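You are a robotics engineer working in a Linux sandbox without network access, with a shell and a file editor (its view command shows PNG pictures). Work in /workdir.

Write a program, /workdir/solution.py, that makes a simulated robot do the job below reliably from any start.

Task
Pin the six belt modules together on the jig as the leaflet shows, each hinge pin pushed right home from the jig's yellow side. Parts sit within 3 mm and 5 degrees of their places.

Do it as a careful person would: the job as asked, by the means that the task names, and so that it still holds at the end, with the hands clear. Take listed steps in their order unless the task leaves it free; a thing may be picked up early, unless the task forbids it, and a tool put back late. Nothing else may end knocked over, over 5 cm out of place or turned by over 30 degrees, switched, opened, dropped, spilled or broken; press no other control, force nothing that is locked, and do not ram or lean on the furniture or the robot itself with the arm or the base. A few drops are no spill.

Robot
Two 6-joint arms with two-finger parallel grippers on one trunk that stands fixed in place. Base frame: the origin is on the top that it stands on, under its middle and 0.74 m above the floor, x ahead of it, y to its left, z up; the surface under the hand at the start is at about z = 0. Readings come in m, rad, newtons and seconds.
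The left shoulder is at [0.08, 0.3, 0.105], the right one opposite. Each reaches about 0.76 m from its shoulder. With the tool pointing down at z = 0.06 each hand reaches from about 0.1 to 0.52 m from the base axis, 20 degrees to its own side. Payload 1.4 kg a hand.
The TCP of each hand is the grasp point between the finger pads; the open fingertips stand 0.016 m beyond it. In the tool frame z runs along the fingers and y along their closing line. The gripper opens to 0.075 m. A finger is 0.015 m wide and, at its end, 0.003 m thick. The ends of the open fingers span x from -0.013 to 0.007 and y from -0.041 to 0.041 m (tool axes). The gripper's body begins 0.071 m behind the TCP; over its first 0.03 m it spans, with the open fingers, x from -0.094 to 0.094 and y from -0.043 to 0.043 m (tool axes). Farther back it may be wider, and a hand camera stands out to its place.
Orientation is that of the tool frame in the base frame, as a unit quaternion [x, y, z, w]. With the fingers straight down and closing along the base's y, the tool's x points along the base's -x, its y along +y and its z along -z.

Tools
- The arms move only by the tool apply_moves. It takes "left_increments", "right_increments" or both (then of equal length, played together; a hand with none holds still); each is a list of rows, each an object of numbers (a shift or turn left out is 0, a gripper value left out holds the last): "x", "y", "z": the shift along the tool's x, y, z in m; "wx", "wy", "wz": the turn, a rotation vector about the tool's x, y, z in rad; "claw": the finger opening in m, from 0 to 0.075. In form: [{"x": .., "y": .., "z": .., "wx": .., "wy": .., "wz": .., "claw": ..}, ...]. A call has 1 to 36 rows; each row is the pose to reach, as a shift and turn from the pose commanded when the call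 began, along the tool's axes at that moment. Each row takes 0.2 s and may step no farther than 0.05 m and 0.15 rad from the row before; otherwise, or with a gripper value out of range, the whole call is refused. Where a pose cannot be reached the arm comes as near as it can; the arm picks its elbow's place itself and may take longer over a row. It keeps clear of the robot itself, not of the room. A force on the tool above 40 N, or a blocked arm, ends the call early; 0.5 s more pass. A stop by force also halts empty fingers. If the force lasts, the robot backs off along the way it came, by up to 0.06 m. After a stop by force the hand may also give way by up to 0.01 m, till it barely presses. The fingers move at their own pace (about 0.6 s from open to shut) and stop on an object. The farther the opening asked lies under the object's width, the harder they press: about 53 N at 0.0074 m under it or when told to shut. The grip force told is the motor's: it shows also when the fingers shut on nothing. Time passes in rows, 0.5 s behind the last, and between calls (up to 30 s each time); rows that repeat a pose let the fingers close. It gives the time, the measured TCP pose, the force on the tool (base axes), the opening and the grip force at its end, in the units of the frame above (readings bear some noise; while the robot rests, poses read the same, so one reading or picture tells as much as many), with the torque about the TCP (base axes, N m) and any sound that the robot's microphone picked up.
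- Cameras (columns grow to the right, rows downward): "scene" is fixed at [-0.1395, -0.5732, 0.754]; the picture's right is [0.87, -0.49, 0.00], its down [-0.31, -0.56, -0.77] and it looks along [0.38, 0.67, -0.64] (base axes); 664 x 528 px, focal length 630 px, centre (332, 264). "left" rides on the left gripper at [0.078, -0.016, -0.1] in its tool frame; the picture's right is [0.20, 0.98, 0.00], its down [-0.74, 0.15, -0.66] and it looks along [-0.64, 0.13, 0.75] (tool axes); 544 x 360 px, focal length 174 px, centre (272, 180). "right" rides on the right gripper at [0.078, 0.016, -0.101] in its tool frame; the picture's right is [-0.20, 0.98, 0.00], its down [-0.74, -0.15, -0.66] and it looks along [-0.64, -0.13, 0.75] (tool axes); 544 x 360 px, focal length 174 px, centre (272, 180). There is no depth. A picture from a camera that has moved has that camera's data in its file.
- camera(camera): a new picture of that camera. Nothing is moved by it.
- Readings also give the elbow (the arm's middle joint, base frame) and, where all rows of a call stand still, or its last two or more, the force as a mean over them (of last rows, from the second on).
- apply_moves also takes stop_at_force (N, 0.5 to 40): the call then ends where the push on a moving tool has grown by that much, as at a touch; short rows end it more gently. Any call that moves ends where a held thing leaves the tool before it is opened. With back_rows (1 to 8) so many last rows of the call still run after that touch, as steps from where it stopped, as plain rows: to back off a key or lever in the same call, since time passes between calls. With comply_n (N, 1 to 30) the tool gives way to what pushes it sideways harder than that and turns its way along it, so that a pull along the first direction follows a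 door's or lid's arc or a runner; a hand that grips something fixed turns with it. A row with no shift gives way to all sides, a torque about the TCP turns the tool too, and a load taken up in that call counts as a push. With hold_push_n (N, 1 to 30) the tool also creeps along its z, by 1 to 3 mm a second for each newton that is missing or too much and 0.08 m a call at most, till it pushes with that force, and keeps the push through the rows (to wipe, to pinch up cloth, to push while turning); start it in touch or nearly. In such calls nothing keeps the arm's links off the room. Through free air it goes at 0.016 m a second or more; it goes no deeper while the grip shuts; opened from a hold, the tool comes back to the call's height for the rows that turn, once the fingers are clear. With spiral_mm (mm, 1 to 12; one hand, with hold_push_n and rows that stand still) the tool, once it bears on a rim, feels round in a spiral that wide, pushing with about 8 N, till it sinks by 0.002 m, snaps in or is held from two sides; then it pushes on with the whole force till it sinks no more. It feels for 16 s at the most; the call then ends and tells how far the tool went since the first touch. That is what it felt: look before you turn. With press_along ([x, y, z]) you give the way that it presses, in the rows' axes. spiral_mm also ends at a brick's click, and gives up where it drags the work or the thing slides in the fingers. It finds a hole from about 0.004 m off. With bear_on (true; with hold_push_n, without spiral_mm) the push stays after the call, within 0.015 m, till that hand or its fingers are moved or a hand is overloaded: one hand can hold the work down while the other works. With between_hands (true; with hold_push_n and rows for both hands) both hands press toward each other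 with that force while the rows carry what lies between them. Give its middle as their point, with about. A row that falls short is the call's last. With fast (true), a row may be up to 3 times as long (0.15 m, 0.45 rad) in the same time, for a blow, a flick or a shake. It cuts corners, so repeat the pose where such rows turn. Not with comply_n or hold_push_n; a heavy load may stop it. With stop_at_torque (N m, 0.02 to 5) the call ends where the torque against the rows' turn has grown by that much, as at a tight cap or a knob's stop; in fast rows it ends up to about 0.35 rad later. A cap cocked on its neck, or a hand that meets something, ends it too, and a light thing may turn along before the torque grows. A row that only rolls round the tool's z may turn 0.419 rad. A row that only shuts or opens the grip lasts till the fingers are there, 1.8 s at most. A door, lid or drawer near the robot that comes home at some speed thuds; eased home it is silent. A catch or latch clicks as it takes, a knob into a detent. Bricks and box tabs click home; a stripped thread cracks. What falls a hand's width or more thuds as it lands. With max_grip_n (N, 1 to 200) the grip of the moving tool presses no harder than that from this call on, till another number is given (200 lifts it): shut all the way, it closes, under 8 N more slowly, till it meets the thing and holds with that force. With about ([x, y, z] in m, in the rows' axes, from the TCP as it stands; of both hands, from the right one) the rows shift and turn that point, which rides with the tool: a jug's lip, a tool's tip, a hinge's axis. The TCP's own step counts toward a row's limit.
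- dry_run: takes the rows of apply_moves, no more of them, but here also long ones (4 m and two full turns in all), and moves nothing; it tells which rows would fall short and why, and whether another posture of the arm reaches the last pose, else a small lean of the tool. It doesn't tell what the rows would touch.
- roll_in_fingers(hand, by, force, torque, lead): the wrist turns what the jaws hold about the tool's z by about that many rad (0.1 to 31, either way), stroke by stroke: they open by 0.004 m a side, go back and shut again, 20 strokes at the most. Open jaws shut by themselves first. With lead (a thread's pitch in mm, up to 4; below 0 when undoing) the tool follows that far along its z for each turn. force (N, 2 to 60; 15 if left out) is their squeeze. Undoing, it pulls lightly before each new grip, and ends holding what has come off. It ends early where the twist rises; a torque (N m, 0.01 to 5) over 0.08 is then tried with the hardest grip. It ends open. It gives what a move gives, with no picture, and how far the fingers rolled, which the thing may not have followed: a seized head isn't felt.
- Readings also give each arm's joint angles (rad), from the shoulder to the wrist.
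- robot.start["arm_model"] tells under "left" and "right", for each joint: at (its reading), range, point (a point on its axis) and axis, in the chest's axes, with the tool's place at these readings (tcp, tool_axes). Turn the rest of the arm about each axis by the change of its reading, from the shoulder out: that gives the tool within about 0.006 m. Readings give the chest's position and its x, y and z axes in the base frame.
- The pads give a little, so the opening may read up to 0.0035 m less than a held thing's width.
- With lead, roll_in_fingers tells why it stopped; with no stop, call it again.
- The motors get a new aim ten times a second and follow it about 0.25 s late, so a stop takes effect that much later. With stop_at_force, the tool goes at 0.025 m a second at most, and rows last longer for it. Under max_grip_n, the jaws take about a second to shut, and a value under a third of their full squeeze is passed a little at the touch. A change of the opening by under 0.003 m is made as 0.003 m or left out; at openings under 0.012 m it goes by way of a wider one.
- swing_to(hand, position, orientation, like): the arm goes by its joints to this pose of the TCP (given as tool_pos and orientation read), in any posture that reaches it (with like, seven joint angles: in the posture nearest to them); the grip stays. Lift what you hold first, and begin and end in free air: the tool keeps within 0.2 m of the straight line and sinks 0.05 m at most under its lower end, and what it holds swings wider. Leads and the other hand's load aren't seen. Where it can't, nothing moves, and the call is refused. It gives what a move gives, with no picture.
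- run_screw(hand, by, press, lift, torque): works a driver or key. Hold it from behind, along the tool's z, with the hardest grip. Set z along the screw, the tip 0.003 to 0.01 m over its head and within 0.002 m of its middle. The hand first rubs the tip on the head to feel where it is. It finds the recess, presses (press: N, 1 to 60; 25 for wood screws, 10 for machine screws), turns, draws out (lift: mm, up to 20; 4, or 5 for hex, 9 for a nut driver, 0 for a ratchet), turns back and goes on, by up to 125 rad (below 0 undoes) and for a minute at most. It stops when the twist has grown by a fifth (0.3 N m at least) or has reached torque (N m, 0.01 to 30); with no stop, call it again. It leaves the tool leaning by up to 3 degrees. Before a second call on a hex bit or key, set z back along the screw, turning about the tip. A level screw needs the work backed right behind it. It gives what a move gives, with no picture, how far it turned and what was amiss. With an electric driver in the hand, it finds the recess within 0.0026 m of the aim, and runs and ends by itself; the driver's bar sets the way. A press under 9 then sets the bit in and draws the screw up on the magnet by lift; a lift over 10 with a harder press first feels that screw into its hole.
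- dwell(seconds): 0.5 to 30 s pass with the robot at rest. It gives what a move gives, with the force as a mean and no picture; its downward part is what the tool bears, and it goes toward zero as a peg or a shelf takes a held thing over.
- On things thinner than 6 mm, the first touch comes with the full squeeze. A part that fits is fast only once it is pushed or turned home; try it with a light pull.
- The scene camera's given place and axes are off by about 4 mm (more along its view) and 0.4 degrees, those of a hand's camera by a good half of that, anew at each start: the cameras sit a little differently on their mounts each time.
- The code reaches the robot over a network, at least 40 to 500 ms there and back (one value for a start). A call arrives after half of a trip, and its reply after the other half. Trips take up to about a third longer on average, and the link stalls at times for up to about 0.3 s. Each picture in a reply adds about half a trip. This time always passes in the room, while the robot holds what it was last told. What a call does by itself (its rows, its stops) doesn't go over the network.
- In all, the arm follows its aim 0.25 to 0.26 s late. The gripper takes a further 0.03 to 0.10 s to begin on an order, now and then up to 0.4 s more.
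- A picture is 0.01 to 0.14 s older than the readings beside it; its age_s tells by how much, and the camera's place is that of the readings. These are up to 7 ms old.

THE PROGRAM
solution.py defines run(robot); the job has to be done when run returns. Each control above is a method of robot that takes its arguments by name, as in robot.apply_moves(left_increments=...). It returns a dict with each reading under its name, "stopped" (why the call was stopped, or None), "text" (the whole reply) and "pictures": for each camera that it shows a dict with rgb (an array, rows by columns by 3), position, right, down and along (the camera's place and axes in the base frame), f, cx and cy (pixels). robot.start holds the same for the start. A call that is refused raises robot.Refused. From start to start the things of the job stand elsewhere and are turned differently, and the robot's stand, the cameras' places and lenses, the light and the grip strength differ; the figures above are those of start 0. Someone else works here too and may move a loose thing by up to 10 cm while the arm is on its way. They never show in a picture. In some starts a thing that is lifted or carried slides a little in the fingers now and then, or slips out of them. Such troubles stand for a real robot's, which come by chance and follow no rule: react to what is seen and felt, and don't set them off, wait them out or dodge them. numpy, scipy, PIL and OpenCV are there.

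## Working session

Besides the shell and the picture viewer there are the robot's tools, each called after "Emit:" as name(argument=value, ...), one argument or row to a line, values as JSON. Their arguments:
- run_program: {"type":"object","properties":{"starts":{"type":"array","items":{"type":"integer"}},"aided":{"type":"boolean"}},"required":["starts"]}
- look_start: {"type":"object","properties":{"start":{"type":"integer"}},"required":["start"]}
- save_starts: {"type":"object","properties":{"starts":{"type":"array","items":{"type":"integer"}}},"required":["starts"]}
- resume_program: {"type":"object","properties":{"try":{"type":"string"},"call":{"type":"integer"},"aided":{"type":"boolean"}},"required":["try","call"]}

Start 0 reads:
clock: 0.0
left_tool_pos: [0.3048, 0.2973, 0.1347]
left_orientation: [-0.001, 1.0, -0.002, -0.012]
left_wrist_force: [0.1, -0.4, -1.4]
left_torque: [0.01, 0.0, -0.04]
left_width: 0.075
left_finger_force: 0.1
left_joint angles: [0.007, 0.084, 0.0, 1.703, 1.377, 1.567, 0.009]
left_elbow: [0.1019, 0.2998, 0.3679]
right_tool_pos: [0.3989, -0.2966, 0.1161]
right_orientation: [0.0, 1.0, 0.003, -0.016]
right_wrist_force: [-0.1, -0.5, -0.4]
right_torque: [0.02, -0.03, 0.02]
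right_width: 0.075
right_finger_force: 0.0
right_joint angles: [0.007, 0.466, 0.0, 1.288, 1.419, 1.566, 0.007]
right_elbow: [0.199, -0.299, 0.341]
chest position: [-0.0, 0.0, 0.1049]
chest axes: [[1.0, 0.0, 0.0], [0.0, 1.0, 0.0], [0.0, 0.0, 1.0]]
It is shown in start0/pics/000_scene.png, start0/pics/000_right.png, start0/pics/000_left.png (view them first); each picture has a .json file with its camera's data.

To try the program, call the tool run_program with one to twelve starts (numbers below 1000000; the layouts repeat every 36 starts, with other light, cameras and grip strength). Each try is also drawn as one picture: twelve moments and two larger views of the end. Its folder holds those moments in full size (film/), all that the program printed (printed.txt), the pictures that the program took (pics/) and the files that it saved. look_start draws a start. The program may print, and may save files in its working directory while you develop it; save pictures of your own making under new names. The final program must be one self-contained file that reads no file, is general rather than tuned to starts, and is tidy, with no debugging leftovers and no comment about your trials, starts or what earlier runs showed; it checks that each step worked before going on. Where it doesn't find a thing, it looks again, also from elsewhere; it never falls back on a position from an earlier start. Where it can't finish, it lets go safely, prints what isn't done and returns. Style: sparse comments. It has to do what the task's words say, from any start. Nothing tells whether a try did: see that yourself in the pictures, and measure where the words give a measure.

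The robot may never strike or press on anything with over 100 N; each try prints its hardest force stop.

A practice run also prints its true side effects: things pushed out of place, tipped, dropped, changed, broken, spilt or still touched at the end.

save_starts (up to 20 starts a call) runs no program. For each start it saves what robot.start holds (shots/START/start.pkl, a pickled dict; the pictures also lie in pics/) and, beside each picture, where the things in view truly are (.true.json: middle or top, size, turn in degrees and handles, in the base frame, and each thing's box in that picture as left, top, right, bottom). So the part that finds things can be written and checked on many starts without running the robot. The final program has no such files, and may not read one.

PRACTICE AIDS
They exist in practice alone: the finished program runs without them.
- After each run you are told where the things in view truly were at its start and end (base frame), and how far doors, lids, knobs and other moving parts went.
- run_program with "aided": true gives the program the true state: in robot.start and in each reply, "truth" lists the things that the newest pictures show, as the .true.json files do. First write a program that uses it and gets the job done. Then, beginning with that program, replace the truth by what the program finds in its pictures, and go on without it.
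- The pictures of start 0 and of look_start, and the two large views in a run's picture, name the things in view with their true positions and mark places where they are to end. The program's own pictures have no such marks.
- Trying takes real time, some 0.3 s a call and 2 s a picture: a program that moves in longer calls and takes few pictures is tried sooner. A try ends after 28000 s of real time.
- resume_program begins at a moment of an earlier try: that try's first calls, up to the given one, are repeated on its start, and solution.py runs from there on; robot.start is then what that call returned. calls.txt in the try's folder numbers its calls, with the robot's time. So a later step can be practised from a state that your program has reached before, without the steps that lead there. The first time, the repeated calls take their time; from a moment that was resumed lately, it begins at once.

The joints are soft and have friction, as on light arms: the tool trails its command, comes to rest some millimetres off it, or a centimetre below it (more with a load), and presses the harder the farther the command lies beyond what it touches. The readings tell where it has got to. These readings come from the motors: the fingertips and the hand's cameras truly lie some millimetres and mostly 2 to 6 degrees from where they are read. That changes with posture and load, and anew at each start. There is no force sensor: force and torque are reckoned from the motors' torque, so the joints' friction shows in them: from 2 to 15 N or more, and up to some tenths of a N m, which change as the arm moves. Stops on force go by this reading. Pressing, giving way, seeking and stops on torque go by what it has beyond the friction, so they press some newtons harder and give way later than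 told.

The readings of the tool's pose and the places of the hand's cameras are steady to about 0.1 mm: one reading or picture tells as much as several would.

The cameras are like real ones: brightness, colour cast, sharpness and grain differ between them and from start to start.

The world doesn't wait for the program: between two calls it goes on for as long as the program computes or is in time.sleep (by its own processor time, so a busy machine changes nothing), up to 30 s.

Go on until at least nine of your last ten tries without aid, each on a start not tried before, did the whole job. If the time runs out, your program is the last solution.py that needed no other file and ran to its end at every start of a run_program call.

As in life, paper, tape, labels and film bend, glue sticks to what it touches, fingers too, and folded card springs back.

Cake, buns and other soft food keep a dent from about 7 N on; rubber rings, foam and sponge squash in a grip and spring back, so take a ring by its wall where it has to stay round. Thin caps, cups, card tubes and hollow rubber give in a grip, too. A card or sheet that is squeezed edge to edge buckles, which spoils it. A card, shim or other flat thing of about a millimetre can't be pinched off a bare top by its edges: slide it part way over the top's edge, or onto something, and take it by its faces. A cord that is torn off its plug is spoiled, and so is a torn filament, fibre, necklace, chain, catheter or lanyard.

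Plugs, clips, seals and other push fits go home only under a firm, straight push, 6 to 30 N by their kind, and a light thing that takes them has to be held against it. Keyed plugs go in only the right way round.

```bash
cd /workdir; ls -laR . | head -50; for f in start0/pics/*.json; do echo $f; cat $f; echo; done; nproc; free -g; python3 -V; pip list 2>/dev/null
```

```text
.:
total 16
drwxr-xr-x  4 agent agent 4096 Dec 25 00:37 .
drwxr-xr-x 22 root  root  4096 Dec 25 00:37 ..
drwxr-xr-x  2 agent agent 4096 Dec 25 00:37 pics
drwxr-xr-x  3 agent agent 4096 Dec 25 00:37 start0

./pics:
total 8
drwxr-xr-x 2 agent agent 4096 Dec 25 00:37 .
drwxr-xr-x 4 agent agent 4096 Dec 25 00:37 ..

./start0:
total 12
drwxr-xr-x 3 agent agent 4096 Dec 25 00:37 .
drwxr-xr-x 4 agent agent 4096 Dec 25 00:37 ..
drwxr-xr-x 2 agent agent 4096 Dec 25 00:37 pics

./start0/pics:
total 1052
drwxr-xr-x 2 agent agent   4096 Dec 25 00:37 .
drwxr-xr-x 3 agent agent   4096 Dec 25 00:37 ..
-rw-r--r-- 1 agent agent    197 Jan  1  1970 000_left.json
-rw-r--r-- 1 agent agent 295502 Jan  1  1970 000_left.png
-rw-r--r-- 1 agent agent    199 Jan  1  1970 000_right.json
-rw-r--r-- 1 agent agent 187959 Jan  1  1970 000_right.png
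-rw-r--r-- 1 agent agent    197 Jan  1  1970 000_scene.json
-rw-r--r-- 1 agent agent 568352 Jan  1  1970 000_scene.png
start0/pics/000_left.json
{"position": [0.229, 0.2819, 0.2374], "right": [-0.2054, 0.9787, 0.0023], "down": [0.7539, 0.1567, 0.6381], "along": [0.6242, 0.1328, -0.7699], "f": 173.9, "cx": 272.0, "cy": 180.0, "age_s": 0.054}
start0/pics/000_right.json
{"position": [0.3227, -0.2817, 0.2199], "right": [0.2011, 0.9795, -0.002], "down": [0.7595, -0.1546, 0.6318], "along": [0.6186, -0.1286, -0.775], "f": 173.9, "cx": 272.0, "cy": 180.0, "age_s": 0.033}
start0/pics/000_scene.json
{"position": [-0.1395, -0.5732, 0.754], "right": [0.872, -0.4894, 0.0], "down": [-0.3115, -0.555, -0.7713], "along": [0.3775, 0.6726, -0.6365], "f": 629.7, "cx": 332.0, "cy": 264.0, "age_s": 0.042}
2
               total        used        free      shared  buff/cache   available
Mem:               3           0           3           0           0           3
Swap:              0           0           0
Python 3.13.15
```

View /workdir/start0/pics/000_scene.png

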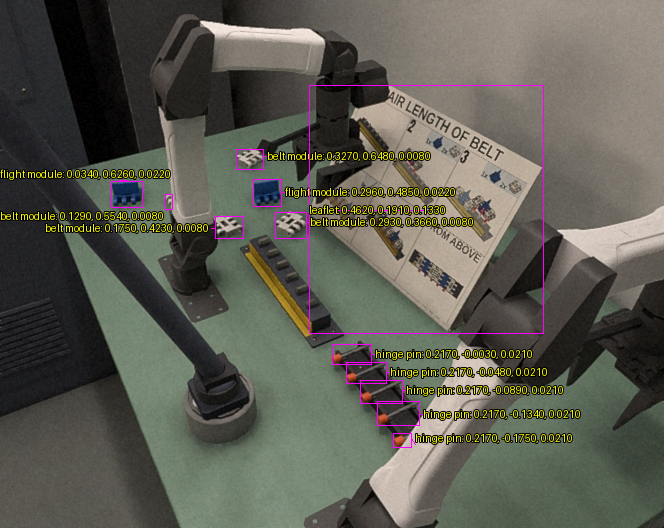

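View /workdir/start0/pics/000_left.png

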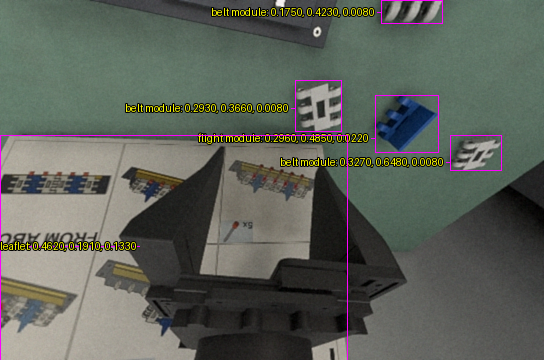

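View /workdir/start0/pics/000_right.png

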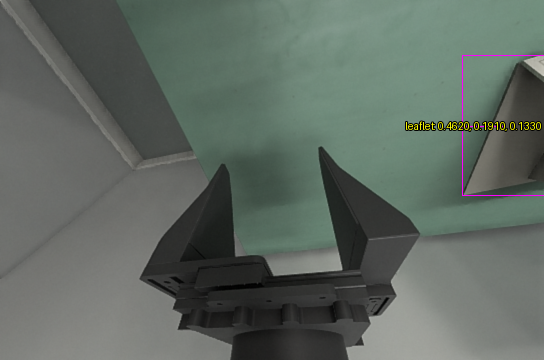

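Emit:
save_starts(
  starts=[0,1,2,3,4,5,6,7,8,9,10,11,12,13,14,15,16,17,18,19],
)

```text
shots/0: start.pkl, pics/000_scene.true.json, pics/000_right.true.json, pics/000_left.true.json
shots/1: start.pkl, pics/000_scene.true.json, pics/000_right.true.json, pics/000_left.true.json
shots/2: start.pkl, pics/000_scene.true.json, pics/000_right.true.json, pics/000_left.true.json
shots/3: start.pkl, pics/000_scene.true.json, pics/000_right.true.json, pics/000_left.true.json
shots/4: start.pkl, pics/000_scene.true.json, pics/000_right.true.json, pics/000_left.true.json
shots/5: start.pkl, pics/000_scene.true.json, pics/000_right.true.json, pics/000_left.true.json
shots/6: start.pkl, pics/000_scene.true.json, pics/000_right.true.json, pics/000_left.true.json
shots/7: start.pkl, pics/000_scene.true.json, pics/000_right.true.json, pics/000_left.true.json
shots/8: start.pkl, pics/000_scene.true.json, pics/000_right.true.json, pics/000_left.true.json
shots/9: start.pkl, pics/000_scene.true.json, pics/000_right.true.json, pics/000_left.true.json
shots/10: start.pkl, pics/000_scene.true.json, pics/000_right.true.json, pics/000_left.true.json
shots/11: start.pkl, pics/000_scene.true.json, pics/000_right.true.json, pics/000_left.true.json
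shots/12: start.pkl, pics/000_scene.true.json, pics/000_right.true.json, pics/000_left.true.json
shots/13: start.pkl, pics/000_scene.true.json, pics/000_right.true.json, pics/000_left.true.json
shots/14: start.pkl, pics/000_scene.true.json, pics/000_right.true.json, pics/000_left.true.json
shots/15: start.pkl, pics/000_scene.true.json, pics/000_right.true.json, pics/000_left.true.json
shots/16: start.pkl, pics/000_scene.true.json, pics/000_right.true.json, pics/000_left.true.json
shots/17: start.pkl, pics/000_scene.true.json, pics/000_right.true.json, pics/000_left.true.json
shots/18: start.pkl, pics/000_scene.true.json, pics/000_right.true.json, pics/000_left.true.json
shots/19: start.pkl, pics/000_scene.true.json, pics/000_right.true.json, pics/000_left.true.json
```

```bash
cd /workdir; python3 -c "
import numpy, scipy, cv2, PIL; print(numpy.__version__, scipy.__version__, cv2.__version__, PIL.__version__)
import importlib
for m in ['matplotlib','numba','sklearn','torch','skimage','mujoco']:
    try: importlib.import_module(m); print(m,'ok')
    except Exception as e: print(m,'no')
"; which gcc g++ cc; ls -R shots | head -30
```

```text
2.3.5 1.16.1 4.12.0 12.3.0
matplotlib no
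numba no
sklearn no
torch no
skimage no
mujoco ok
shots:
0
1
10
11
12
13
14
15
16
17
18
19
2
3
4
5
6
7
8
9

shots/0:
pics
start.pkl

shots/0/pics:
000_left.json
000_left.png
000_left.true.jsonwhich: no gcc in (/usr/local/sbin:/usr/local/bin:/usr/sbin:/usr/bin:/sbin:/bin)
which: no g++ in (/usr/local/sbin:/usr/local/bin:/usr/sbin:/usr/bin:/sbin:/bin)
which: no cc in (/usr/local/sbin:/usr/local/bin:/usr/sbin:/usr/bin:/sbin:/bin)
```

Emit:
save_starts(
  starts=[20,21,22,23,24,25,26,27,28,29,30,31,32,33,34,35],
)

```text
shots/20: start.pkl, pics/000_scene.true.json, pics/000_right.true.json, pics/000_left.true.json
shots/21: start.pkl, pics/000_scene.true.json, pics/000_right.true.json, pics/000_left.true.json
shots/22: start.pkl, pics/000_scene.true.json, pics/000_right.true.json, pics/000_left.true.json
shots/23: start.pkl, pics/000_scene.true.json, pics/000_right.true.json, pics/000_left.true.json
shots/24: start.pkl, pics/000_scene.true.json, pics/000_right.true.json, pics/000_left.true.json
shots/25: start.pkl, pics/000_scene.true.json, pics/000_right.true.json, pics/000_left.true.json
shots/26: start.pkl, pics/000_scene.true.json, pics/000_right.true.json, pics/000_left.true.json
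shots/27: start.pkl, pics/000_scene.true.json, pics/000_right.true.json, pics/000_left.true.json
shots/28: start.pkl, pics/000_scene.true.json, pics/000_right.true.json, pics/000_left.true.json
shots/29: start.pkl, pics/000_scene.true.json, pics/000_right.true.json, pics/000_left.true.json
shots/30: start.pkl, pics/000_scene.true.json, pics/000_right.true.json, pics/000_left.true.json
shots/31: start.pkl, pics/000_scene.true.json, pics/000_right.true.json, pics/000_left.true.json
shots/32: start.pkl, pics/000_scene.true.json, pics/000_right.true.json, pics/000_left.true.json
shots/33: start.pkl, pics/000_scene.true.json, pics/000_right.true.json, pics/000_left.true.json
shots/34: start.pkl, pics/000_scene.true.json, pics/000_right.true.json, pics/000_left.true.json
shots/35: start.pkl, pics/000_scene.true.json, pics/000_right.true.json, pics/000_left.true.json
```

```bash
cd /workdir; cat shots/0/pics/000_scene.true.json; echo; python3 -c "
import pickle, numpy as np
s=pickle.load(open('shots/0/start.pkl','rb'))
for k,v in s.items():
    if k=='pictures':
        for c,p in v.items(): print(c,{a:(b if a!='rgb' else b.shape) for a,b in p.items()})
    else: print(k,':',v)
"
```

```text
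{"time_s": 0.0, "things": [{"name": "belt module", "centre": [0.175, 0.423, 0.008], "size": [0.054, 0.055, 0.016], "yaw": -173.0, "tilt": 0, "foot_top_z": [0.0, 0.016], "box": [215, 216, 243, 238]}, {"name": "flight module", "centre": [0.296, 0.485, 0.022], "size": [0.054, 0.055, 0.044], "yaw": -102.0, "tilt": 0, "foot_top_z": [0.0, 0.044], "box": [253, 179, 281, 206]}, {"name": "belt module", "centre": [0.293, 0.366, 0.008], "size": [0.054, 0.055, 0.016], "yaw": -65.0, "tilt": 0, "foot_top_z": [0.0, 0.016], "box": [275, 212, 306, 238]}, {"name": "belt module", "centre": [0.129, 0.554, 0.008], "size": [0.054, 0.055, 0.016], "yaw": 1.0, "tilt": 0, "foot_top_z": [0.0, 0.016], "box": [165, 194, 172, 209]}, {"name": "flight module", "centre": [0.034, 0.626, 0.022], "size": [0.054, 0.055, 0.044], "yaw": 70.0, "tilt": 0, "foot_top_z": [0.0, 0.044], "box": [111, 181, 142, 207]}, {"name": "belt module", "centre": [0.327, 0.648, 0.008], "size": [0.054, 0.055, 0.016], "yaw": 112.0, "tilt": 0, "foot_top_z": [0.0, 0.016], "box": [236, 149, 263, 169]}, {"name": "hinge pin", "centre": [0.217, -0.003, 0.021], "size": [0.012, 0.068, 0.012], "yaw": -90.0, "tilt": 15, "foot_top_z": [0.014, 0.028], "box": [332, 344, 371, 364]}, {"name": "hinge pin", "centre": [0.217, -0.048, 0.021], "size": [0.012, 0.068, 0.012], "yaw": -90.0, "tilt": 15, "foot_top_z": [0.014, 0.028], "box": [346, 362, 386, 383]}, {"name": "hinge pin", "centre": [0.217, -0.089, 0.021], "size": [0.012, 0.068, 0.012], "yaw": -90.0, "tilt": 15, "foot_top_z": [0.014, 0.028], "box": [360, 380, 402, 403]}, {"name": "hinge pin", "centre": [0.217, -0.134, 0.021], "size": [0.012, 0.068, 0.012], "yaw": -90.0, "tilt": 15, "foot_top_z": [0.014, 0.028], "box": [377, 401, 419, 425]}, {"name": "hinge pin", "centre": [0.217, -0.175, 0.021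], "size": [0.012, 0.068, 0.012], "yaw": -90.0, "tilt": 15, "foot_top_z": [0.014, 0.028], "box": [393, 433, 411, 447]}, {"name": "leaflet", "centre": [0.462, 0.191, 0.133], "size": [0.42, 0.193, 0.265], "yaw": -84.0, "tilt": 0, "foot_top_z": [0.0, 0.265], "box": [309, 85, 543, 333]}]}
stopped : None
text : clock: 0.0
left_tool_pos: [0.3048, 0.2973, 0.1347]
left_orientation: [-0.001, 1.0, -0.002, -0.012]
left_wrist_force: [0.1, -0.4, -1.4]
left_torque: [0.01, 0.0, -0.04]
left_width: 0.075
left_finger_force: 0.1
left_joint angles: [0.007, 0.084, 0.0, 1.703, 1.377, 1.567, 0.009]
left_elbow: [0.1019, 0.2998, 0.3679]
right_tool_pos: [0.3989, -0.2966, 0.1161]
right_orientation: [0.0, 1.0, 0.003, -0.016]
right_wrist_force: [-0.1, -0.5, -0.4]
right_torque: [0.02, -0.03, 0.02]
right_width: 0.075
right_finger_force: 0.0
right_joint angles: [0.007, 0.466, 0.0, 1.288, 1.419, 1.566, 0.007]
right_elbow: [0.199, -0.299, 0.341]
chest position: [-0.0, 0.0, 0.1049]
chest axes: [[1.0, 0.0, 0.0], [0.0, 1.0, 0.0], [0.0, 0.0, 1.0]]
clock : 0.0
left_tool_pos : [0.3048, 0.2973, 0.1347]
left_orientation : [-0.001, 1.0, -0.002, -0.012]
left_wrist_force : [0.1, -0.4, -1.4]
left_torque : [0.01, 0.0, -0.04]
left_width : 0.075
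left_finger_force : 0.1
left_joint angles : [0.007, 0.084, 0.0, 1.703, 1.377, 1.567, 0.009]
left_elbow : [0.1019, 0.2998, 0.3679]
right_tool_pos : [0.3989, -0.2966, 0.1161]
right_orientation : [0.0, 1.0, 0.003, -0.016]
right_wrist_force : [-0.1, -0.5, -0.4]
right_torque : [0.02, -0.03, 0.02]
right_width : 0.075
right_finger_force : 0.0
right_joint angles : [0.007, 0.466, 0.0, 1.288, 1.419, 1.566, 0.007]
right_elbow : [0.199, -0.299, 0.341]
chest position : [-0.0, 0.0, 0.1049]
chest axes : [[1.0, 0.0, 0.0], [0.0, 1.0, 0.0], [0.0, 0.0, 1.0]]
scene {'position': array([-0.1395, -0.5732,  0.754 ]), 'right': array([ 0.872 , -0.4894,  0.    ]), 'down': array([-0.3115, -0.555 , -0.7713]), 'along': array([ 0.3775,  0.6726, -0.6365]), 'f': 629.7, 'cx': 332.0, 'cy': 264.0, 'age_s': 0.042, 'rgb': (528, 664, 3)}
right {'position': array([ 0.3227, -0.2817,  0.2199]), 'right': array([ 0.2011,  0.9795, -0.002 ]), 'down': array([ 0.7595, -0.1546,  0.6318]), 'along': array([ 0.6186, -0.1286, -0.775 ]), 'f': 173.9, 'cx': 272.0, 'cy': 180.0, 'age_s': 0.033, 'rgb': (360, 544, 3)}
left {'position': array([0.229 , 0.2819, 0.2374]), 'right': array([-0.2054,  0.9787,  0.0023]), 'down': array([0.7539, 0.1567, 0.6381]), 'along': array([ 0.6242,  0.1328, -0.7699]), 'f': 173.9, 'cx': 272.0, 'cy': 180.0, 'age_s': 0.054, 'rgb': (360, 544, 3)}
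arm_model : {'left': {'at': [0.00785, 0.0843, 0.0, 1.70379, 1.37706, 1.56783, 0.00942], 'range': [[-2.58309, 3.01942], [-1.53589, 2.05949], [0.0, 0.0], [0.03491, 3.05433], [-1.53589, 1.53589], [0.03491, 3.10669], [-2.05949, 2.05949]], 'point': [[0.06, 0.3, -0.0409], [0.08, 0.2998, 0.0], [0.08, 0.2998, 0.0], [0.1022, 0.2996, 0.2631], [0.3544, 0.2977, 0.2689], [0.3921, 0.2974, 0.194], [0.3518, 0.2976, 0.1596]], 'axis': [[0.0, 0.0, -1.0], [0.0079, 1.0, 0.0], [0.0, 0.0, 0.0], [0.0079, 1.0, 0.0], [0.0079, 1.0, 0.0], [0.9997, -0.0079, -0.0236], [0.0236, 0.0028, 0.9997]], 'slides': [False, False, False, False, False, False, False], 'tcp': [0.3047, 0.2972, 0.0297], 'tool_axes': [[-0.9997, -0.0016, 0.0236], [-0.0017, 1.0, -0.0028], [-0.0236, -0.0028, -0.9997]]}, 'right': {'at': [0.00716, 0.46618, 0.0, 1.28805, 1.41913, 1.56626, 0.00646], 'range': [[-2.58309, 3.01942], [-1.53589, 2.05949], [0.0, 0.0], [0.03491, 3.05433], [-1.53589, 1.53589], [0.03491, 3.10669], [-2.05949, 2.05949]], 'point': [[0.06, -0.3, -0.0409], [0.08, -0.2998, 0.0], [0.08, -0.2998, 0.0], [0.1986, -0.299, 0.2359], [0.4505, -0.2972, 0.2502], [0.4876, -0.2969, 0.175], [0.447, -0.2971, 0.141]], 'axis': [[0.0, 0.0, 1.0], [-0.0072, 1.0, 0.0], [0.0, 0.0, 0.0], [-0.0072, 1.0, 0.0], [-0.0072, 1.0, 0.0], [-0.9995, -0.0071, 0.0318], [-0.0318, 0.0044, -0.9995]], 'slides': [False, False, False, False, False, False, False], 'tcp': [0.3989, -0.2965, 0.0114], 'tool_axes': [[-0.9995, -0.0006, 0.0318], [-0.0005, 1.0, 0.0044], [-0.0318, 0.0044, -0.9995]]}}
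```

```bash
cd /workdir; mkdir -p tmp; python3 -c "
import pickle, numpy as np, cv2
for g in range(6):
    ims=[]
    for i in range(g*6,g*6+6):
        s=pickle.load(open(f'shots/{i}/start.pkl','rb'))
        im=s['pictures']['scene']['rgb'][:,:,::-1].copy()
        cv2.putText(im,str(i),(10,30),0,1,(0,255,255),2)
        ims.append(im)
    cv2.imwrite(f'tmp/sheet{g}.png',np.vstack([np.hstack(ims[:3]),np.hstack(ims[3:])]))
for i in range(36):
    s=pickle.load(open(f'shots/{i}/start.pkl','rb'))
    import json
    t=json.load(open(f'shots/{i}/pics/000_scene.true.json'))['things']
    p=s['pictures']['scene']
    print(i,np.round(p['position'],2),round(p['f']),s['left_tool_pos'],s['right_tool_pos'],s['chest position'],[ (x['centre'],x['yaw']) for x in t if x['name']=='leaflet'], len(t), set(x['name'] for x in t)-{'leaflet','hinge pin','belt module','flight module'})
"
```

```text
0 [-0.14 -0.57  0.75] 630 [0.3048, 0.2973, 0.1347] [0.3989, -0.2966, 0.1161] [-0.0, 0.0, 0.1049] [([0.462, 0.191, 0.133], -84.0)] 12 set()
1 [-0.28  0.28  0.94] 606 [0.3978, 0.2967, 0.1101] [0.3973, -0.2971, 0.1185] [0.0002, 0.0002, 0.105] [([0.512, -0.169, 0.133], -75.0)] 12 set()
2 [-0.01  0.58  0.93] 494 [0.3977, 0.2967, 0.1222] [0.3989, -0.2966, 0.1258] [0.0, 0.0002, 0.1049] [([0.521, 0.009, 0.133], -91.0)] 12 set()
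3 [-0.22 -0.86  0.72] 692 [0.3974, 0.2966, 0.1103] [0.3966, -0.2961, 0.1189] [-0.0001, -0.0001, 0.1051] [([0.503, -0.192, 0.133], -86.0)] 12 set()
4 [-0.83 -0.67  1.27] 725 [0.3961, 0.2967, 0.1135] [0.3969, -0.2969, 0.1182] [0.0, 0.0001, 0.105] [([0.54, 0.011, 0.133], -107.0)] 10 set()
5 [-0.28 -0.78  0.8 ] 710 [0.3966, 0.2965, 0.1106] [0.1878, -0.6286, 0.1181] [-0.0002, -0.0, 0.1049] [] 11 set()
6 [-0.37 -0.87  0.38] 657 [0.3965, 0.297, 0.1136] [0.188, -0.629, 0.1207] [0.0001, 0.0001, 0.105] [([0.495, -0.312, 0.133], -91.0)] 12 set()
7 [-0.05  0.14  1.1 ] 618 [0.3972, 0.2966, 0.1038] [0.306, -0.2971, 0.121] [-0.0001, 0.0002, 0.105] [([0.489, -0.102, 0.133], -94.0)] 12 set()
8 [-0.18 -0.68  0.91] 614 [0.3966, 0.2967, 0.1124] [0.1872, -0.6286, 0.1193] [0.0, 0.0, 0.1049] [] 11 set()
9 [-0.22 -0.49  0.82] 725 [0.084, 0.6444, 0.1177] [0.3975, -0.2967, 0.1183] [-0.0001, -0.0, 0.1051] [] 11 set()
10 [-0.24 -0.35  0.87] 669 [0.3987, 0.2965, 0.1083] [0.3977, -0.2967, 0.1168] [0.0, 0.0, 0.1049] [([0.53, 0.001, 0.133], -95.0)] 12 set()
11 [-0.11 -0.02  0.62] 272 [0.3977, 0.2966, 0.1234] [0.0671, -0.5707, 0.1199] [0.0002, 0.0001, 0.1048] [] 11 set()
12 [-1.19 -0.94  0.77] 725 [0.3977, 0.2964, 0.1101] [0.1883, -0.6287, 0.1222] [0.0001, -0.0002, 0.105] [] 11 set()
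13 [-0.08  0.24  1.04] 680 [0.3981, 0.2964, 0.11] [0.3979, -0.2964, 0.1185] [-0.0001, -0.0, 0.1049] [([0.518, -0.022, 0.133], -86.0)] 12 set()
14 [-0.23 -0.42  0.97] 725 [0.1592, 0.5418, 0.1278] [0.3988, -0.297, 0.1261] [0.0, 0.0001, 0.1047] [([0.447, 0.218, 0.133], -83.0)] 12 set()
15 [-0.31  0.51  0.85] 618 [0.3983, 0.2962, 0.1099] [0.3975, -0.2971, 0.1185] [0.0001, 0.0001, 0.105] [([0.468, -0.011, 0.133], -76.0)] 12 set()
16 [-0.09 -0.02  0.63] 261 [0.3973, 0.2965, 0.1105] [0.1872, -0.6286, 0.1174] [-0.0, -0.0001, 0.1051] [([0.542, -0.104, 0.133], -75.0)] 12 set()
17 [-0.   -0.57  0.77] 624 [0.16, 0.5428, 0.1217] [0.3973, -0.2969, 0.1183] [0.0, 0.0001, 0.105] [([0.455, 0.215, 0.133], -78.0)] 11 set()
18 [-0.42 -0.85  0.78] 725 [0.3967, 0.2965, 0.1098] [0.3976, -0.2967, 0.1179] [0.0001, -0.0001, 0.105] [([0.479, -0.009, 0.133], -83.0)] 11 set()
19 [-0.31 -1.09  0.99] 725 [0.3939, 0.2966, 0.1119] [0.3962, -0.2976, 0.1195] [0.0, 0.0, 0.1051] [([0.501, -0.299, 0.133], -95.0)] 12 set()
20 [0.17 0.62 0.84] 535 [0.3971, 0.2967, 0.1096] [0.3982, -0.2967, 0.1177] [0.0, 0.0001, 0.1051] [([0.553, -0.087, 0.133], -102.0)] 12 set()
21 [-0.43 -0.56  0.78] 601 [0.3982, 0.2969, 0.1113] [0.1884, -0.6277, 0.1172] [-0.0, 0.0, 0.1049] [] 11 set()
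22 [-0.18 -0.57  0.69] 640 [0.1879, 0.6288, 0.1085] [0.398, -0.2966, 0.1172] [0.0, -0.0001, 0.105] [] 11 set()
23 [-0.2   0.37  0.94] 678 [0.3963, 0.2969, 0.1099] [0.3972, -0.2969, 0.1176] [-0.0, 0.0001, 0.105] [([0.536, -0.101, 0.133], -89.0)] 12 set()
24 [ 0.09 -0.93  0.33] 694 [0.3982, 0.2964, 0.107] [0.3057, -0.2971, 0.1244] [0.0, -0.0002, 0.1051] [([0.454, -0.135, 0.133], -81.0)] 11 set()
25 [-0.07  0.59  0.95] 500 [0.3966, 0.2966, 0.1137] [0.3077, -0.2969, 0.1213] [0.0, -0.0, 0.1049] [([0.436, -0.065, 0.133], -95.0)] 12 set()
26 [-0.02 -1.23  0.87] 725 [0.397, 0.2964, 0.114] [0.3947, -0.2973, 0.1226] [-0.0001, -0.0002, 0.1051] [([0.49, -0.246, 0.133], -80.0)] 12 set()
27 [-0.72  0.6   0.84] 725 [0.396, 0.2964, 0.1103] [0.3968, -0.2965, 0.1189] [-0.0001, -0.0, 0.105] [([0.554, -0.097, 0.133], -70.0)] 12 set()
28 [-0.07  0.16  1.09] 669 [0.3976, 0.2964, 0.1229] [0.1596, -0.5418, 0.1236] [0.0, -0.0, 0.105] [([0.414, -0.31, 0.133], -101.0)] 12 set()
29 [-0.15 -0.33  0.93] 648 [0.085, 0.6415, 0.1285] [0.3992, -0.2967, 0.117] [0.0002, 0.0002, 0.105] [] 11 set()
30 [-0.29 -1.13  0.46] 725 [0.3973, 0.297, 0.1223] [0.3974, -0.2963, 0.1248] [-0.0001, -0.0001, 0.105] [([0.516, -0.01, 0.133], -90.0)] 12 set()
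31 [-0.32  0.26  0.88] 657 [0.3987, 0.2964, 0.1103] [0.1868, -0.6292, 0.118] [-0.0, 0.0, 0.105] [] 11 set()
32 [-0.17  0.28  0.97] 644 [0.3965, 0.2967, 0.1138] [0.1872, -0.6281, 0.1203] [0.0001, -0.0001, 0.105] [] 11 set()
33 [-0.52 -0.76  1.02] 725 [0.3972, 0.2967, 0.123] [0.3059, -0.2972, 0.124] [0.0, -0.0001, 0.1048] [([0.431, -0.128, 0.133], -91.0)] 12 set()
34 [-0.35 -0.82  1.04] 725 [0.3972, 0.2963, 0.1093] [0.3985, -0.2964, 0.1172] [0.0001, -0.0, 0.105] [([0.481, -0.14, 0.133], -76.0)] 11 set()
35 [-0.19 -0.9   1.58] 725 [0.3961, 0.2969, 0.1104] [0.3973, -0.2966, 0.1181] [-0.0001, -0.0001, 0.1051] [([0.529, -0.07, 0.133], -82.0)] 12 set()
```

View /workdir/tmp/sheet0.png

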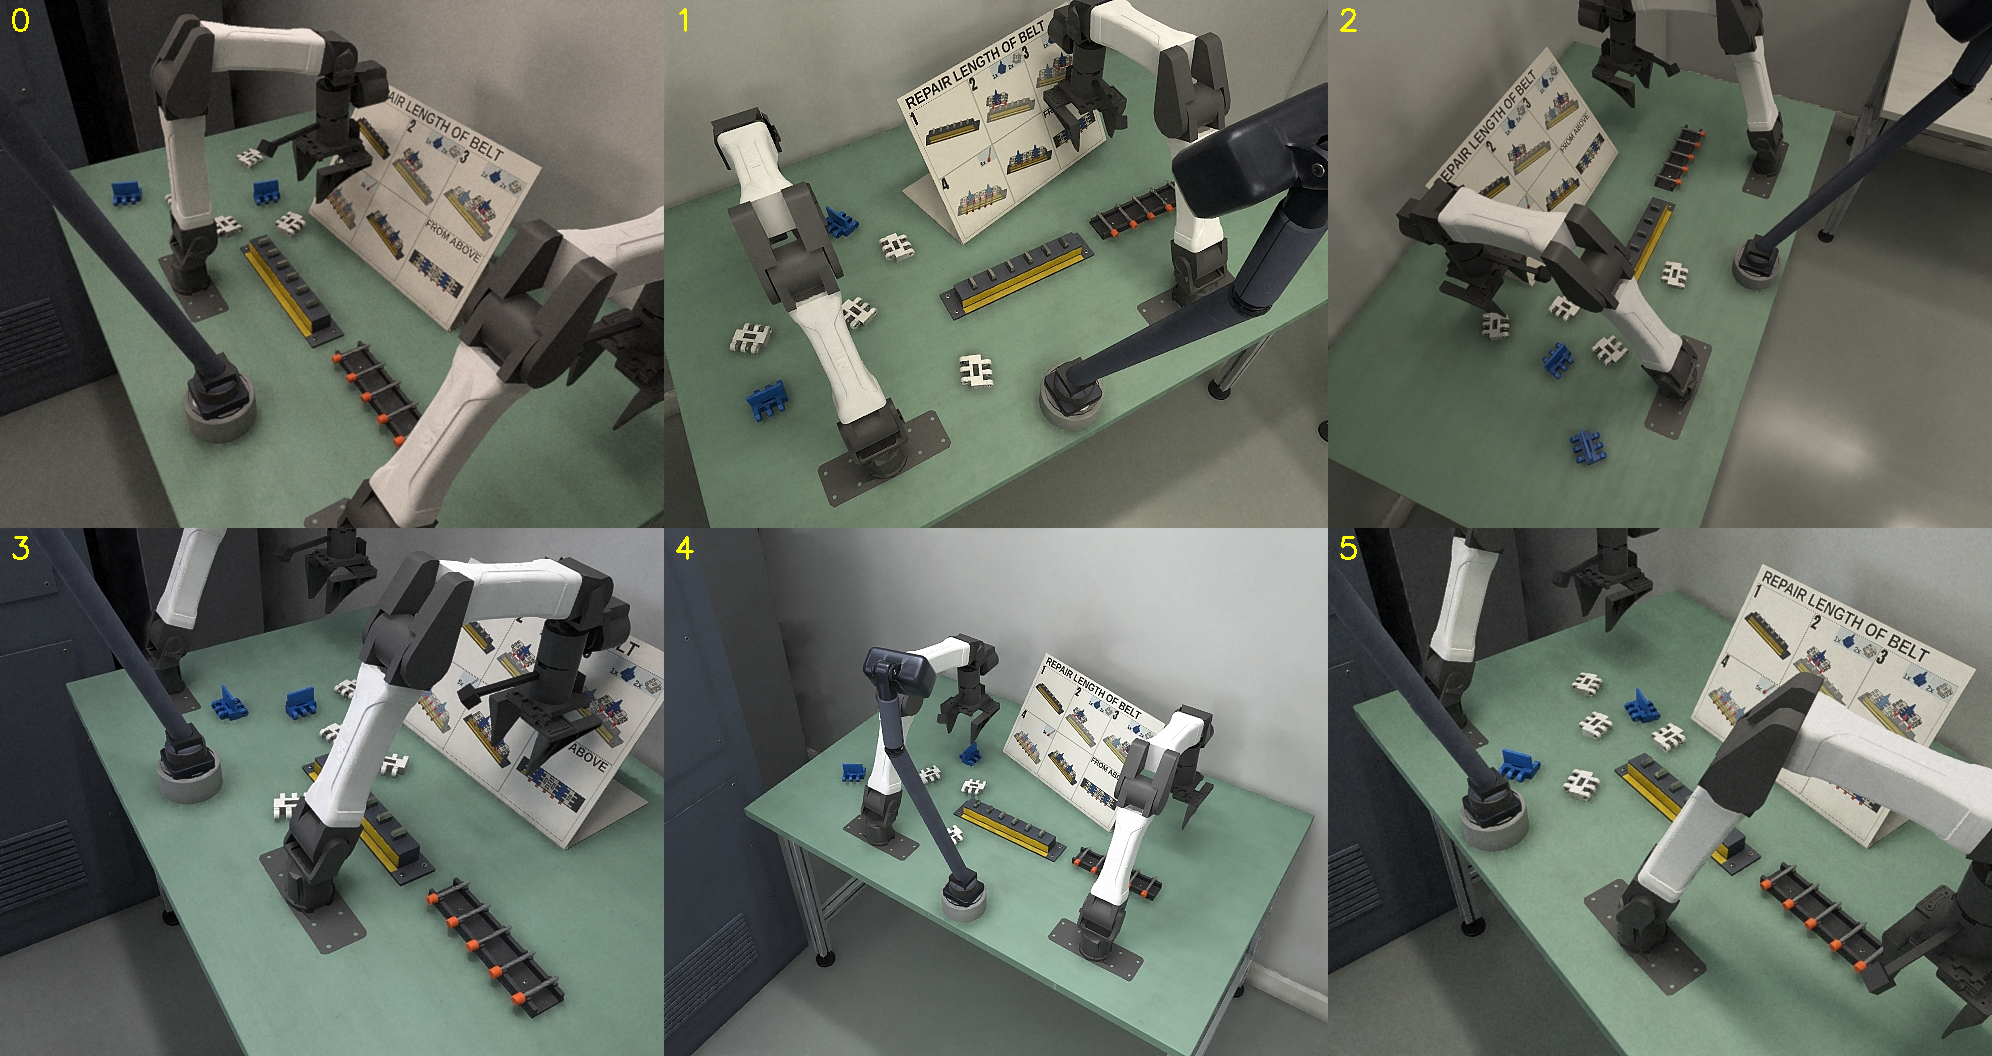

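View /workdir/tmp/sheet1.png

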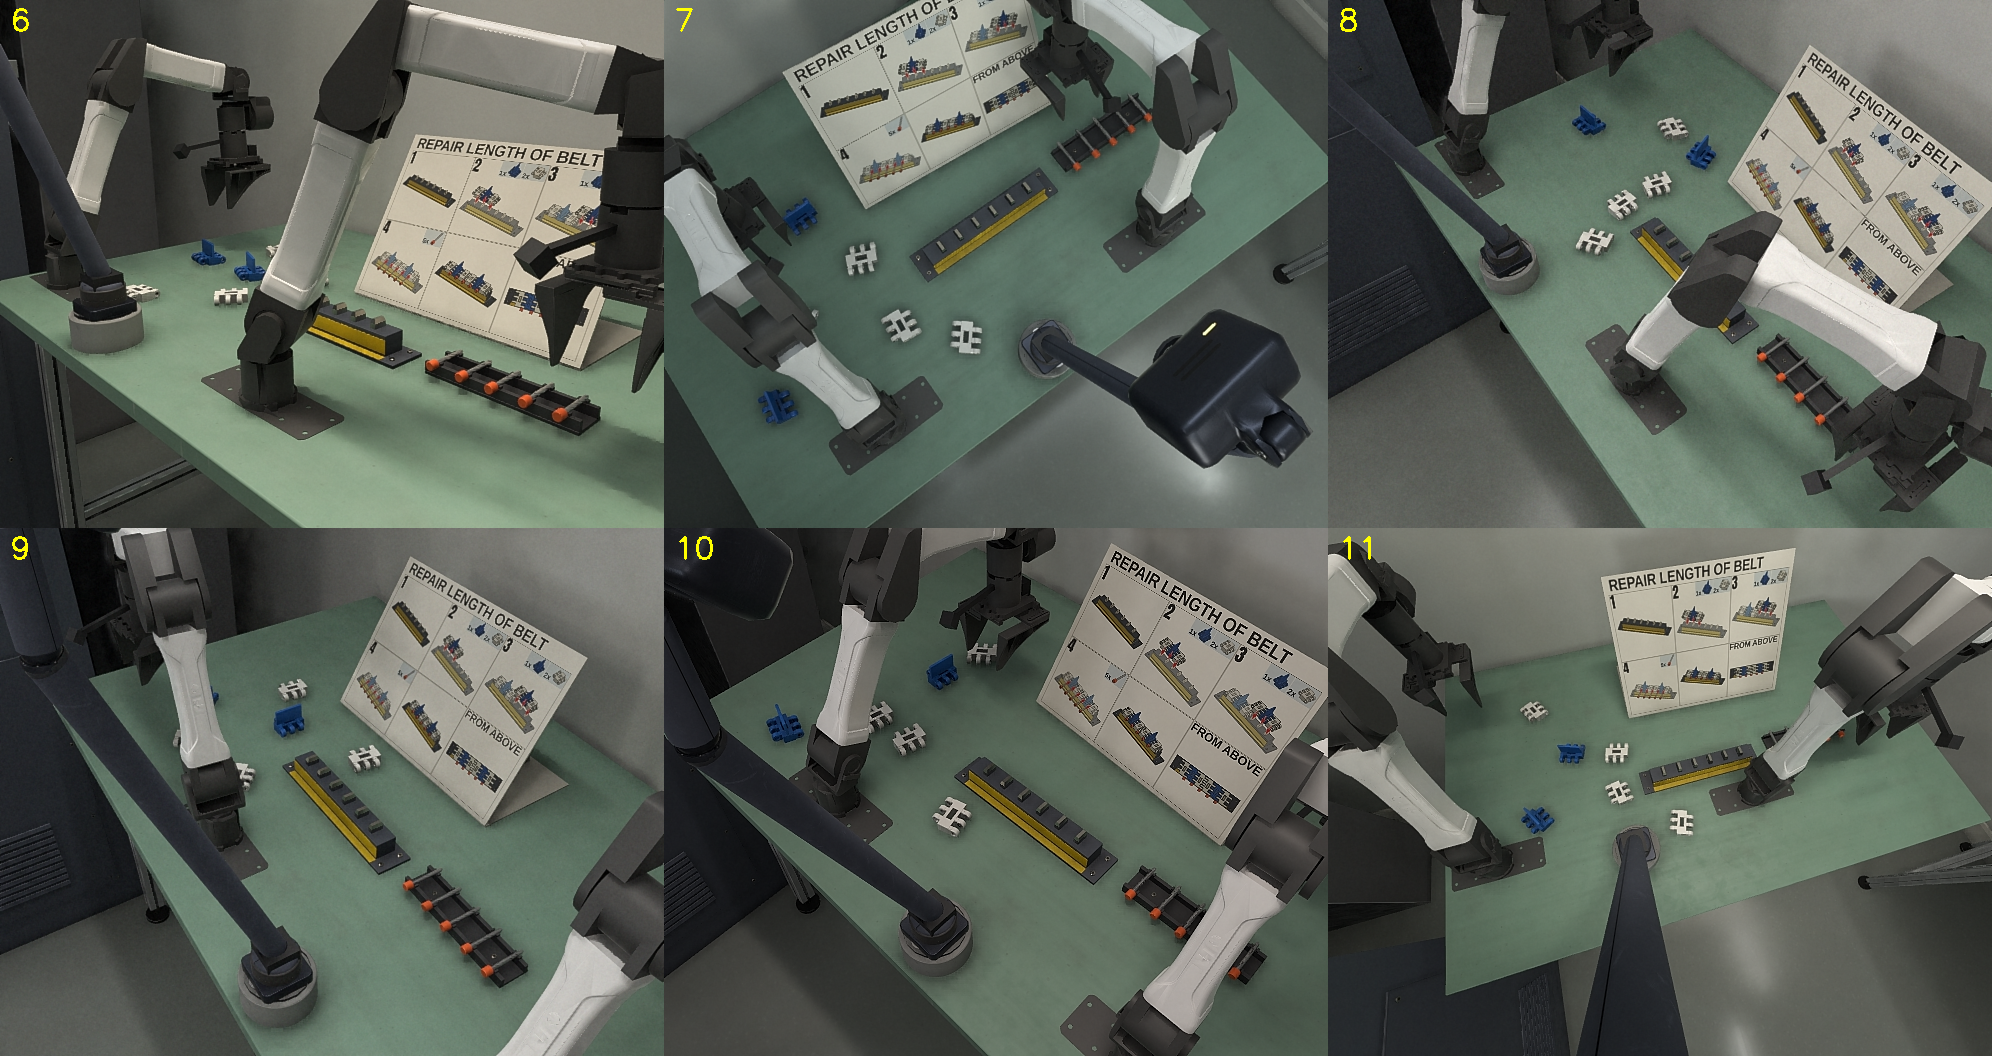

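View /workdir/tmp/sheet2.png

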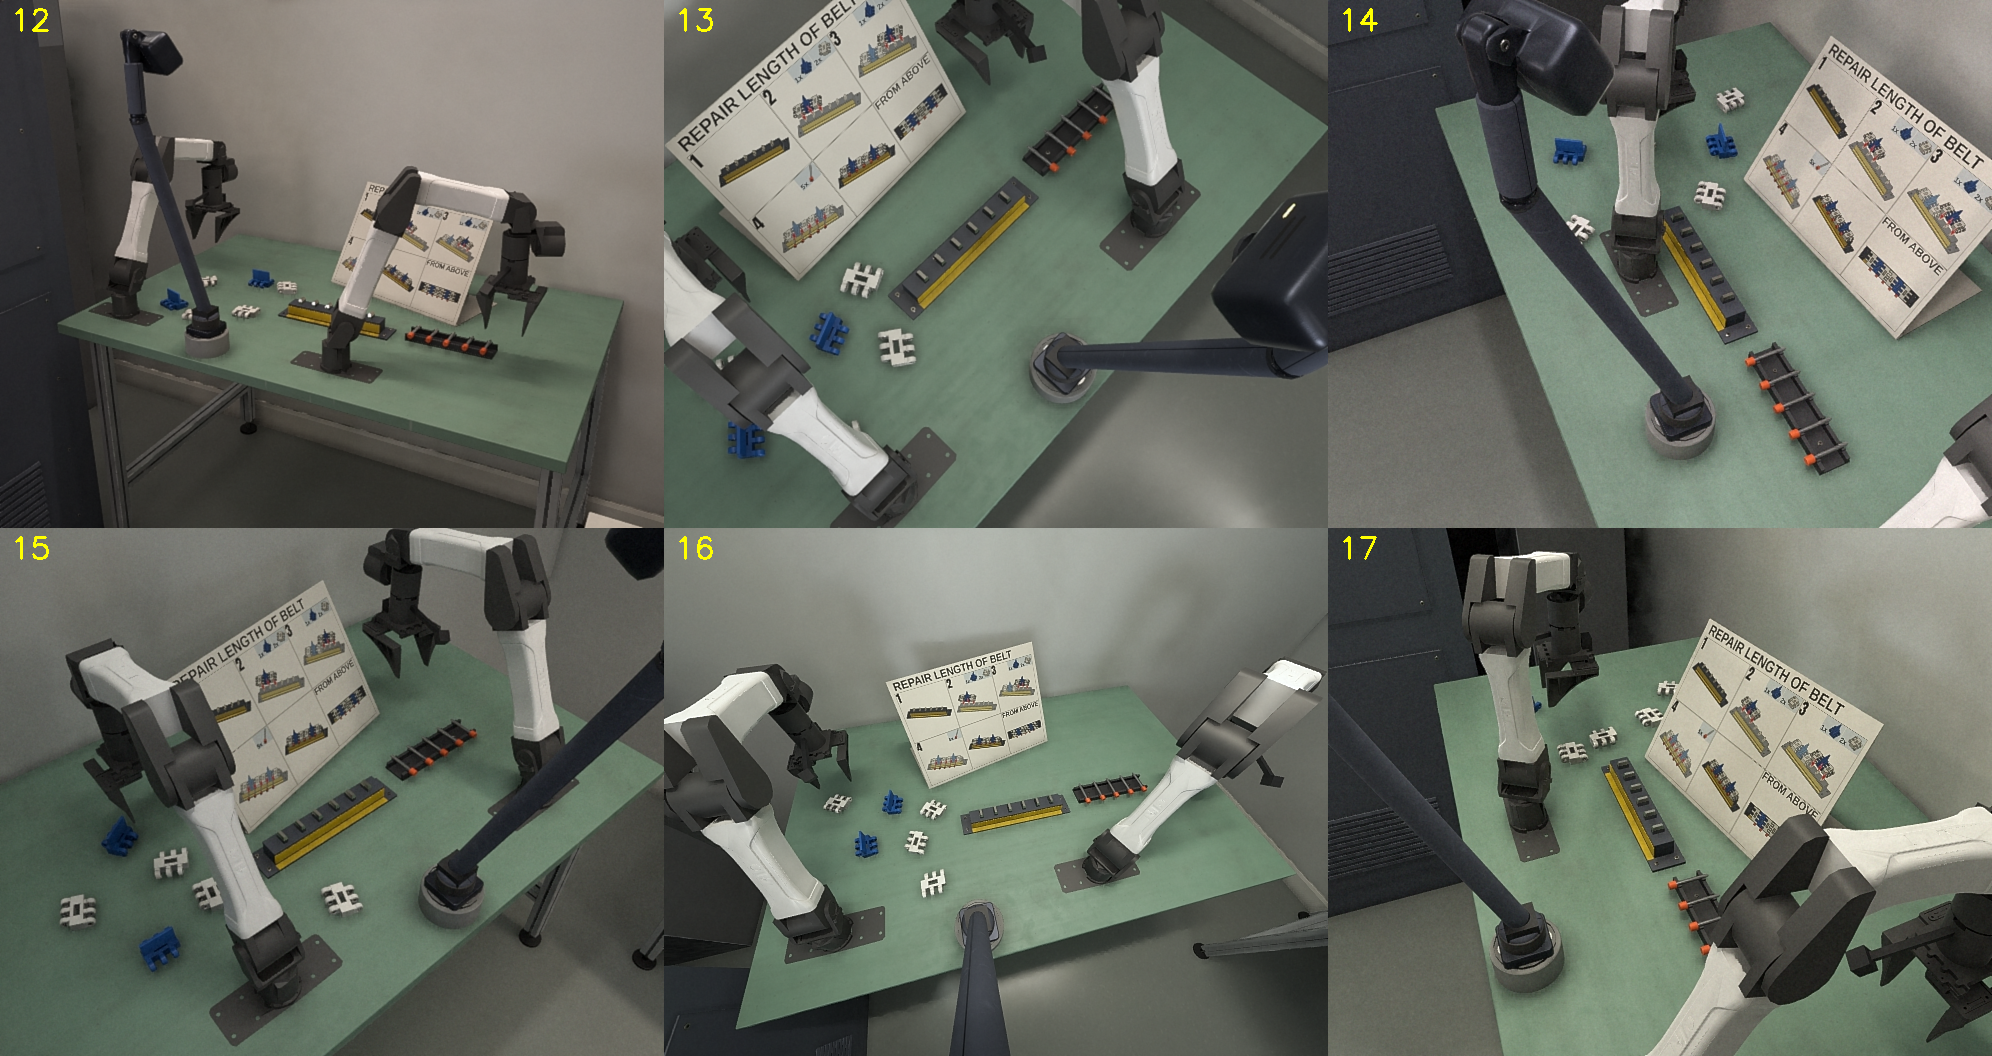

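Emit:
look_start(
  start=1,
)

```text
clock: 0.0
left_tool_pos: [0.3978, 0.2967, 0.1101]
left_orientation: [0.0, 1.0, -0.002, -0.011]
left_wrist_force: [-0.8, -0.1, -0.2]
left_torque: [0.01, -0.02, -0.01]
left_width: 0.0749
left_finger_force: 0.1
left_joint angles: [0.007, 0.45, 0.0, 1.335, 1.379, 1.567, 0.007]
left_elbow: [0.1951, 0.2989, 0.343]
right_tool_pos: [0.3973, -0.2971, 0.1185]
right_orientation: [0.001, 1.0, 0.002, -0.018]
right_wrist_force: [0.1, 0.3, 0.0]
right_torque: [-0.03, 0.01, -0.01]
right_width: 0.0749
right_finger_force: 0.0
right_joint angles: [0.005, 0.464, 0.0, 1.283, 1.431, 1.567, 0.007]
right_elbow: [0.1979, -0.299, 0.3411]
chest position: [0.0002, 0.0002, 0.105]
chest axes: [[1.0, 0.0, 0.0], [0.0, 1.0, 0.0], [0.0, 0.0, 1.0]]
pictures: runs/003_start1/pics/000_scene.png, runs/003_start1/pics/000_right.png, runs/003_start1/pics/000_left.png
```

```bash
cd /workdir; python3 -c "
import pickle, numpy as np, cv2
s=pickle.load(open('shots/13/start.pkl','rb'))
im=s['pictures']['scene']['rgb'][:,:,::-1].copy()
a=cv2.resize(im[0:290,0:310],None,fx=4,fy=4,interpolation=cv2.INTER_CUBIC)
cv2.imwrite('tmp/a.png',a)
a=cv2.resize(im[70:400,130:460],None,fx=4,fy=4,interpolation=cv2.INTER_CUBIC)
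cv2.imwrite('tmp/b.png',a)
"; cat runs/003_start1/pics/000_scene.json; ls runs runs/*
```

```text
{"position": [-0.2818, 0.2847, 0.9433], "right": [-0.4793, -0.8777, 0.0], "down": [-0.7233, 0.395, -0.5664], "along": [0.4971, -0.2714, -0.8242], "f": 606.0, "cx": 332.0, "cy": 264.0, "age_s": 0.067}runs:
003_start1

runs/003_start1:
pics
```

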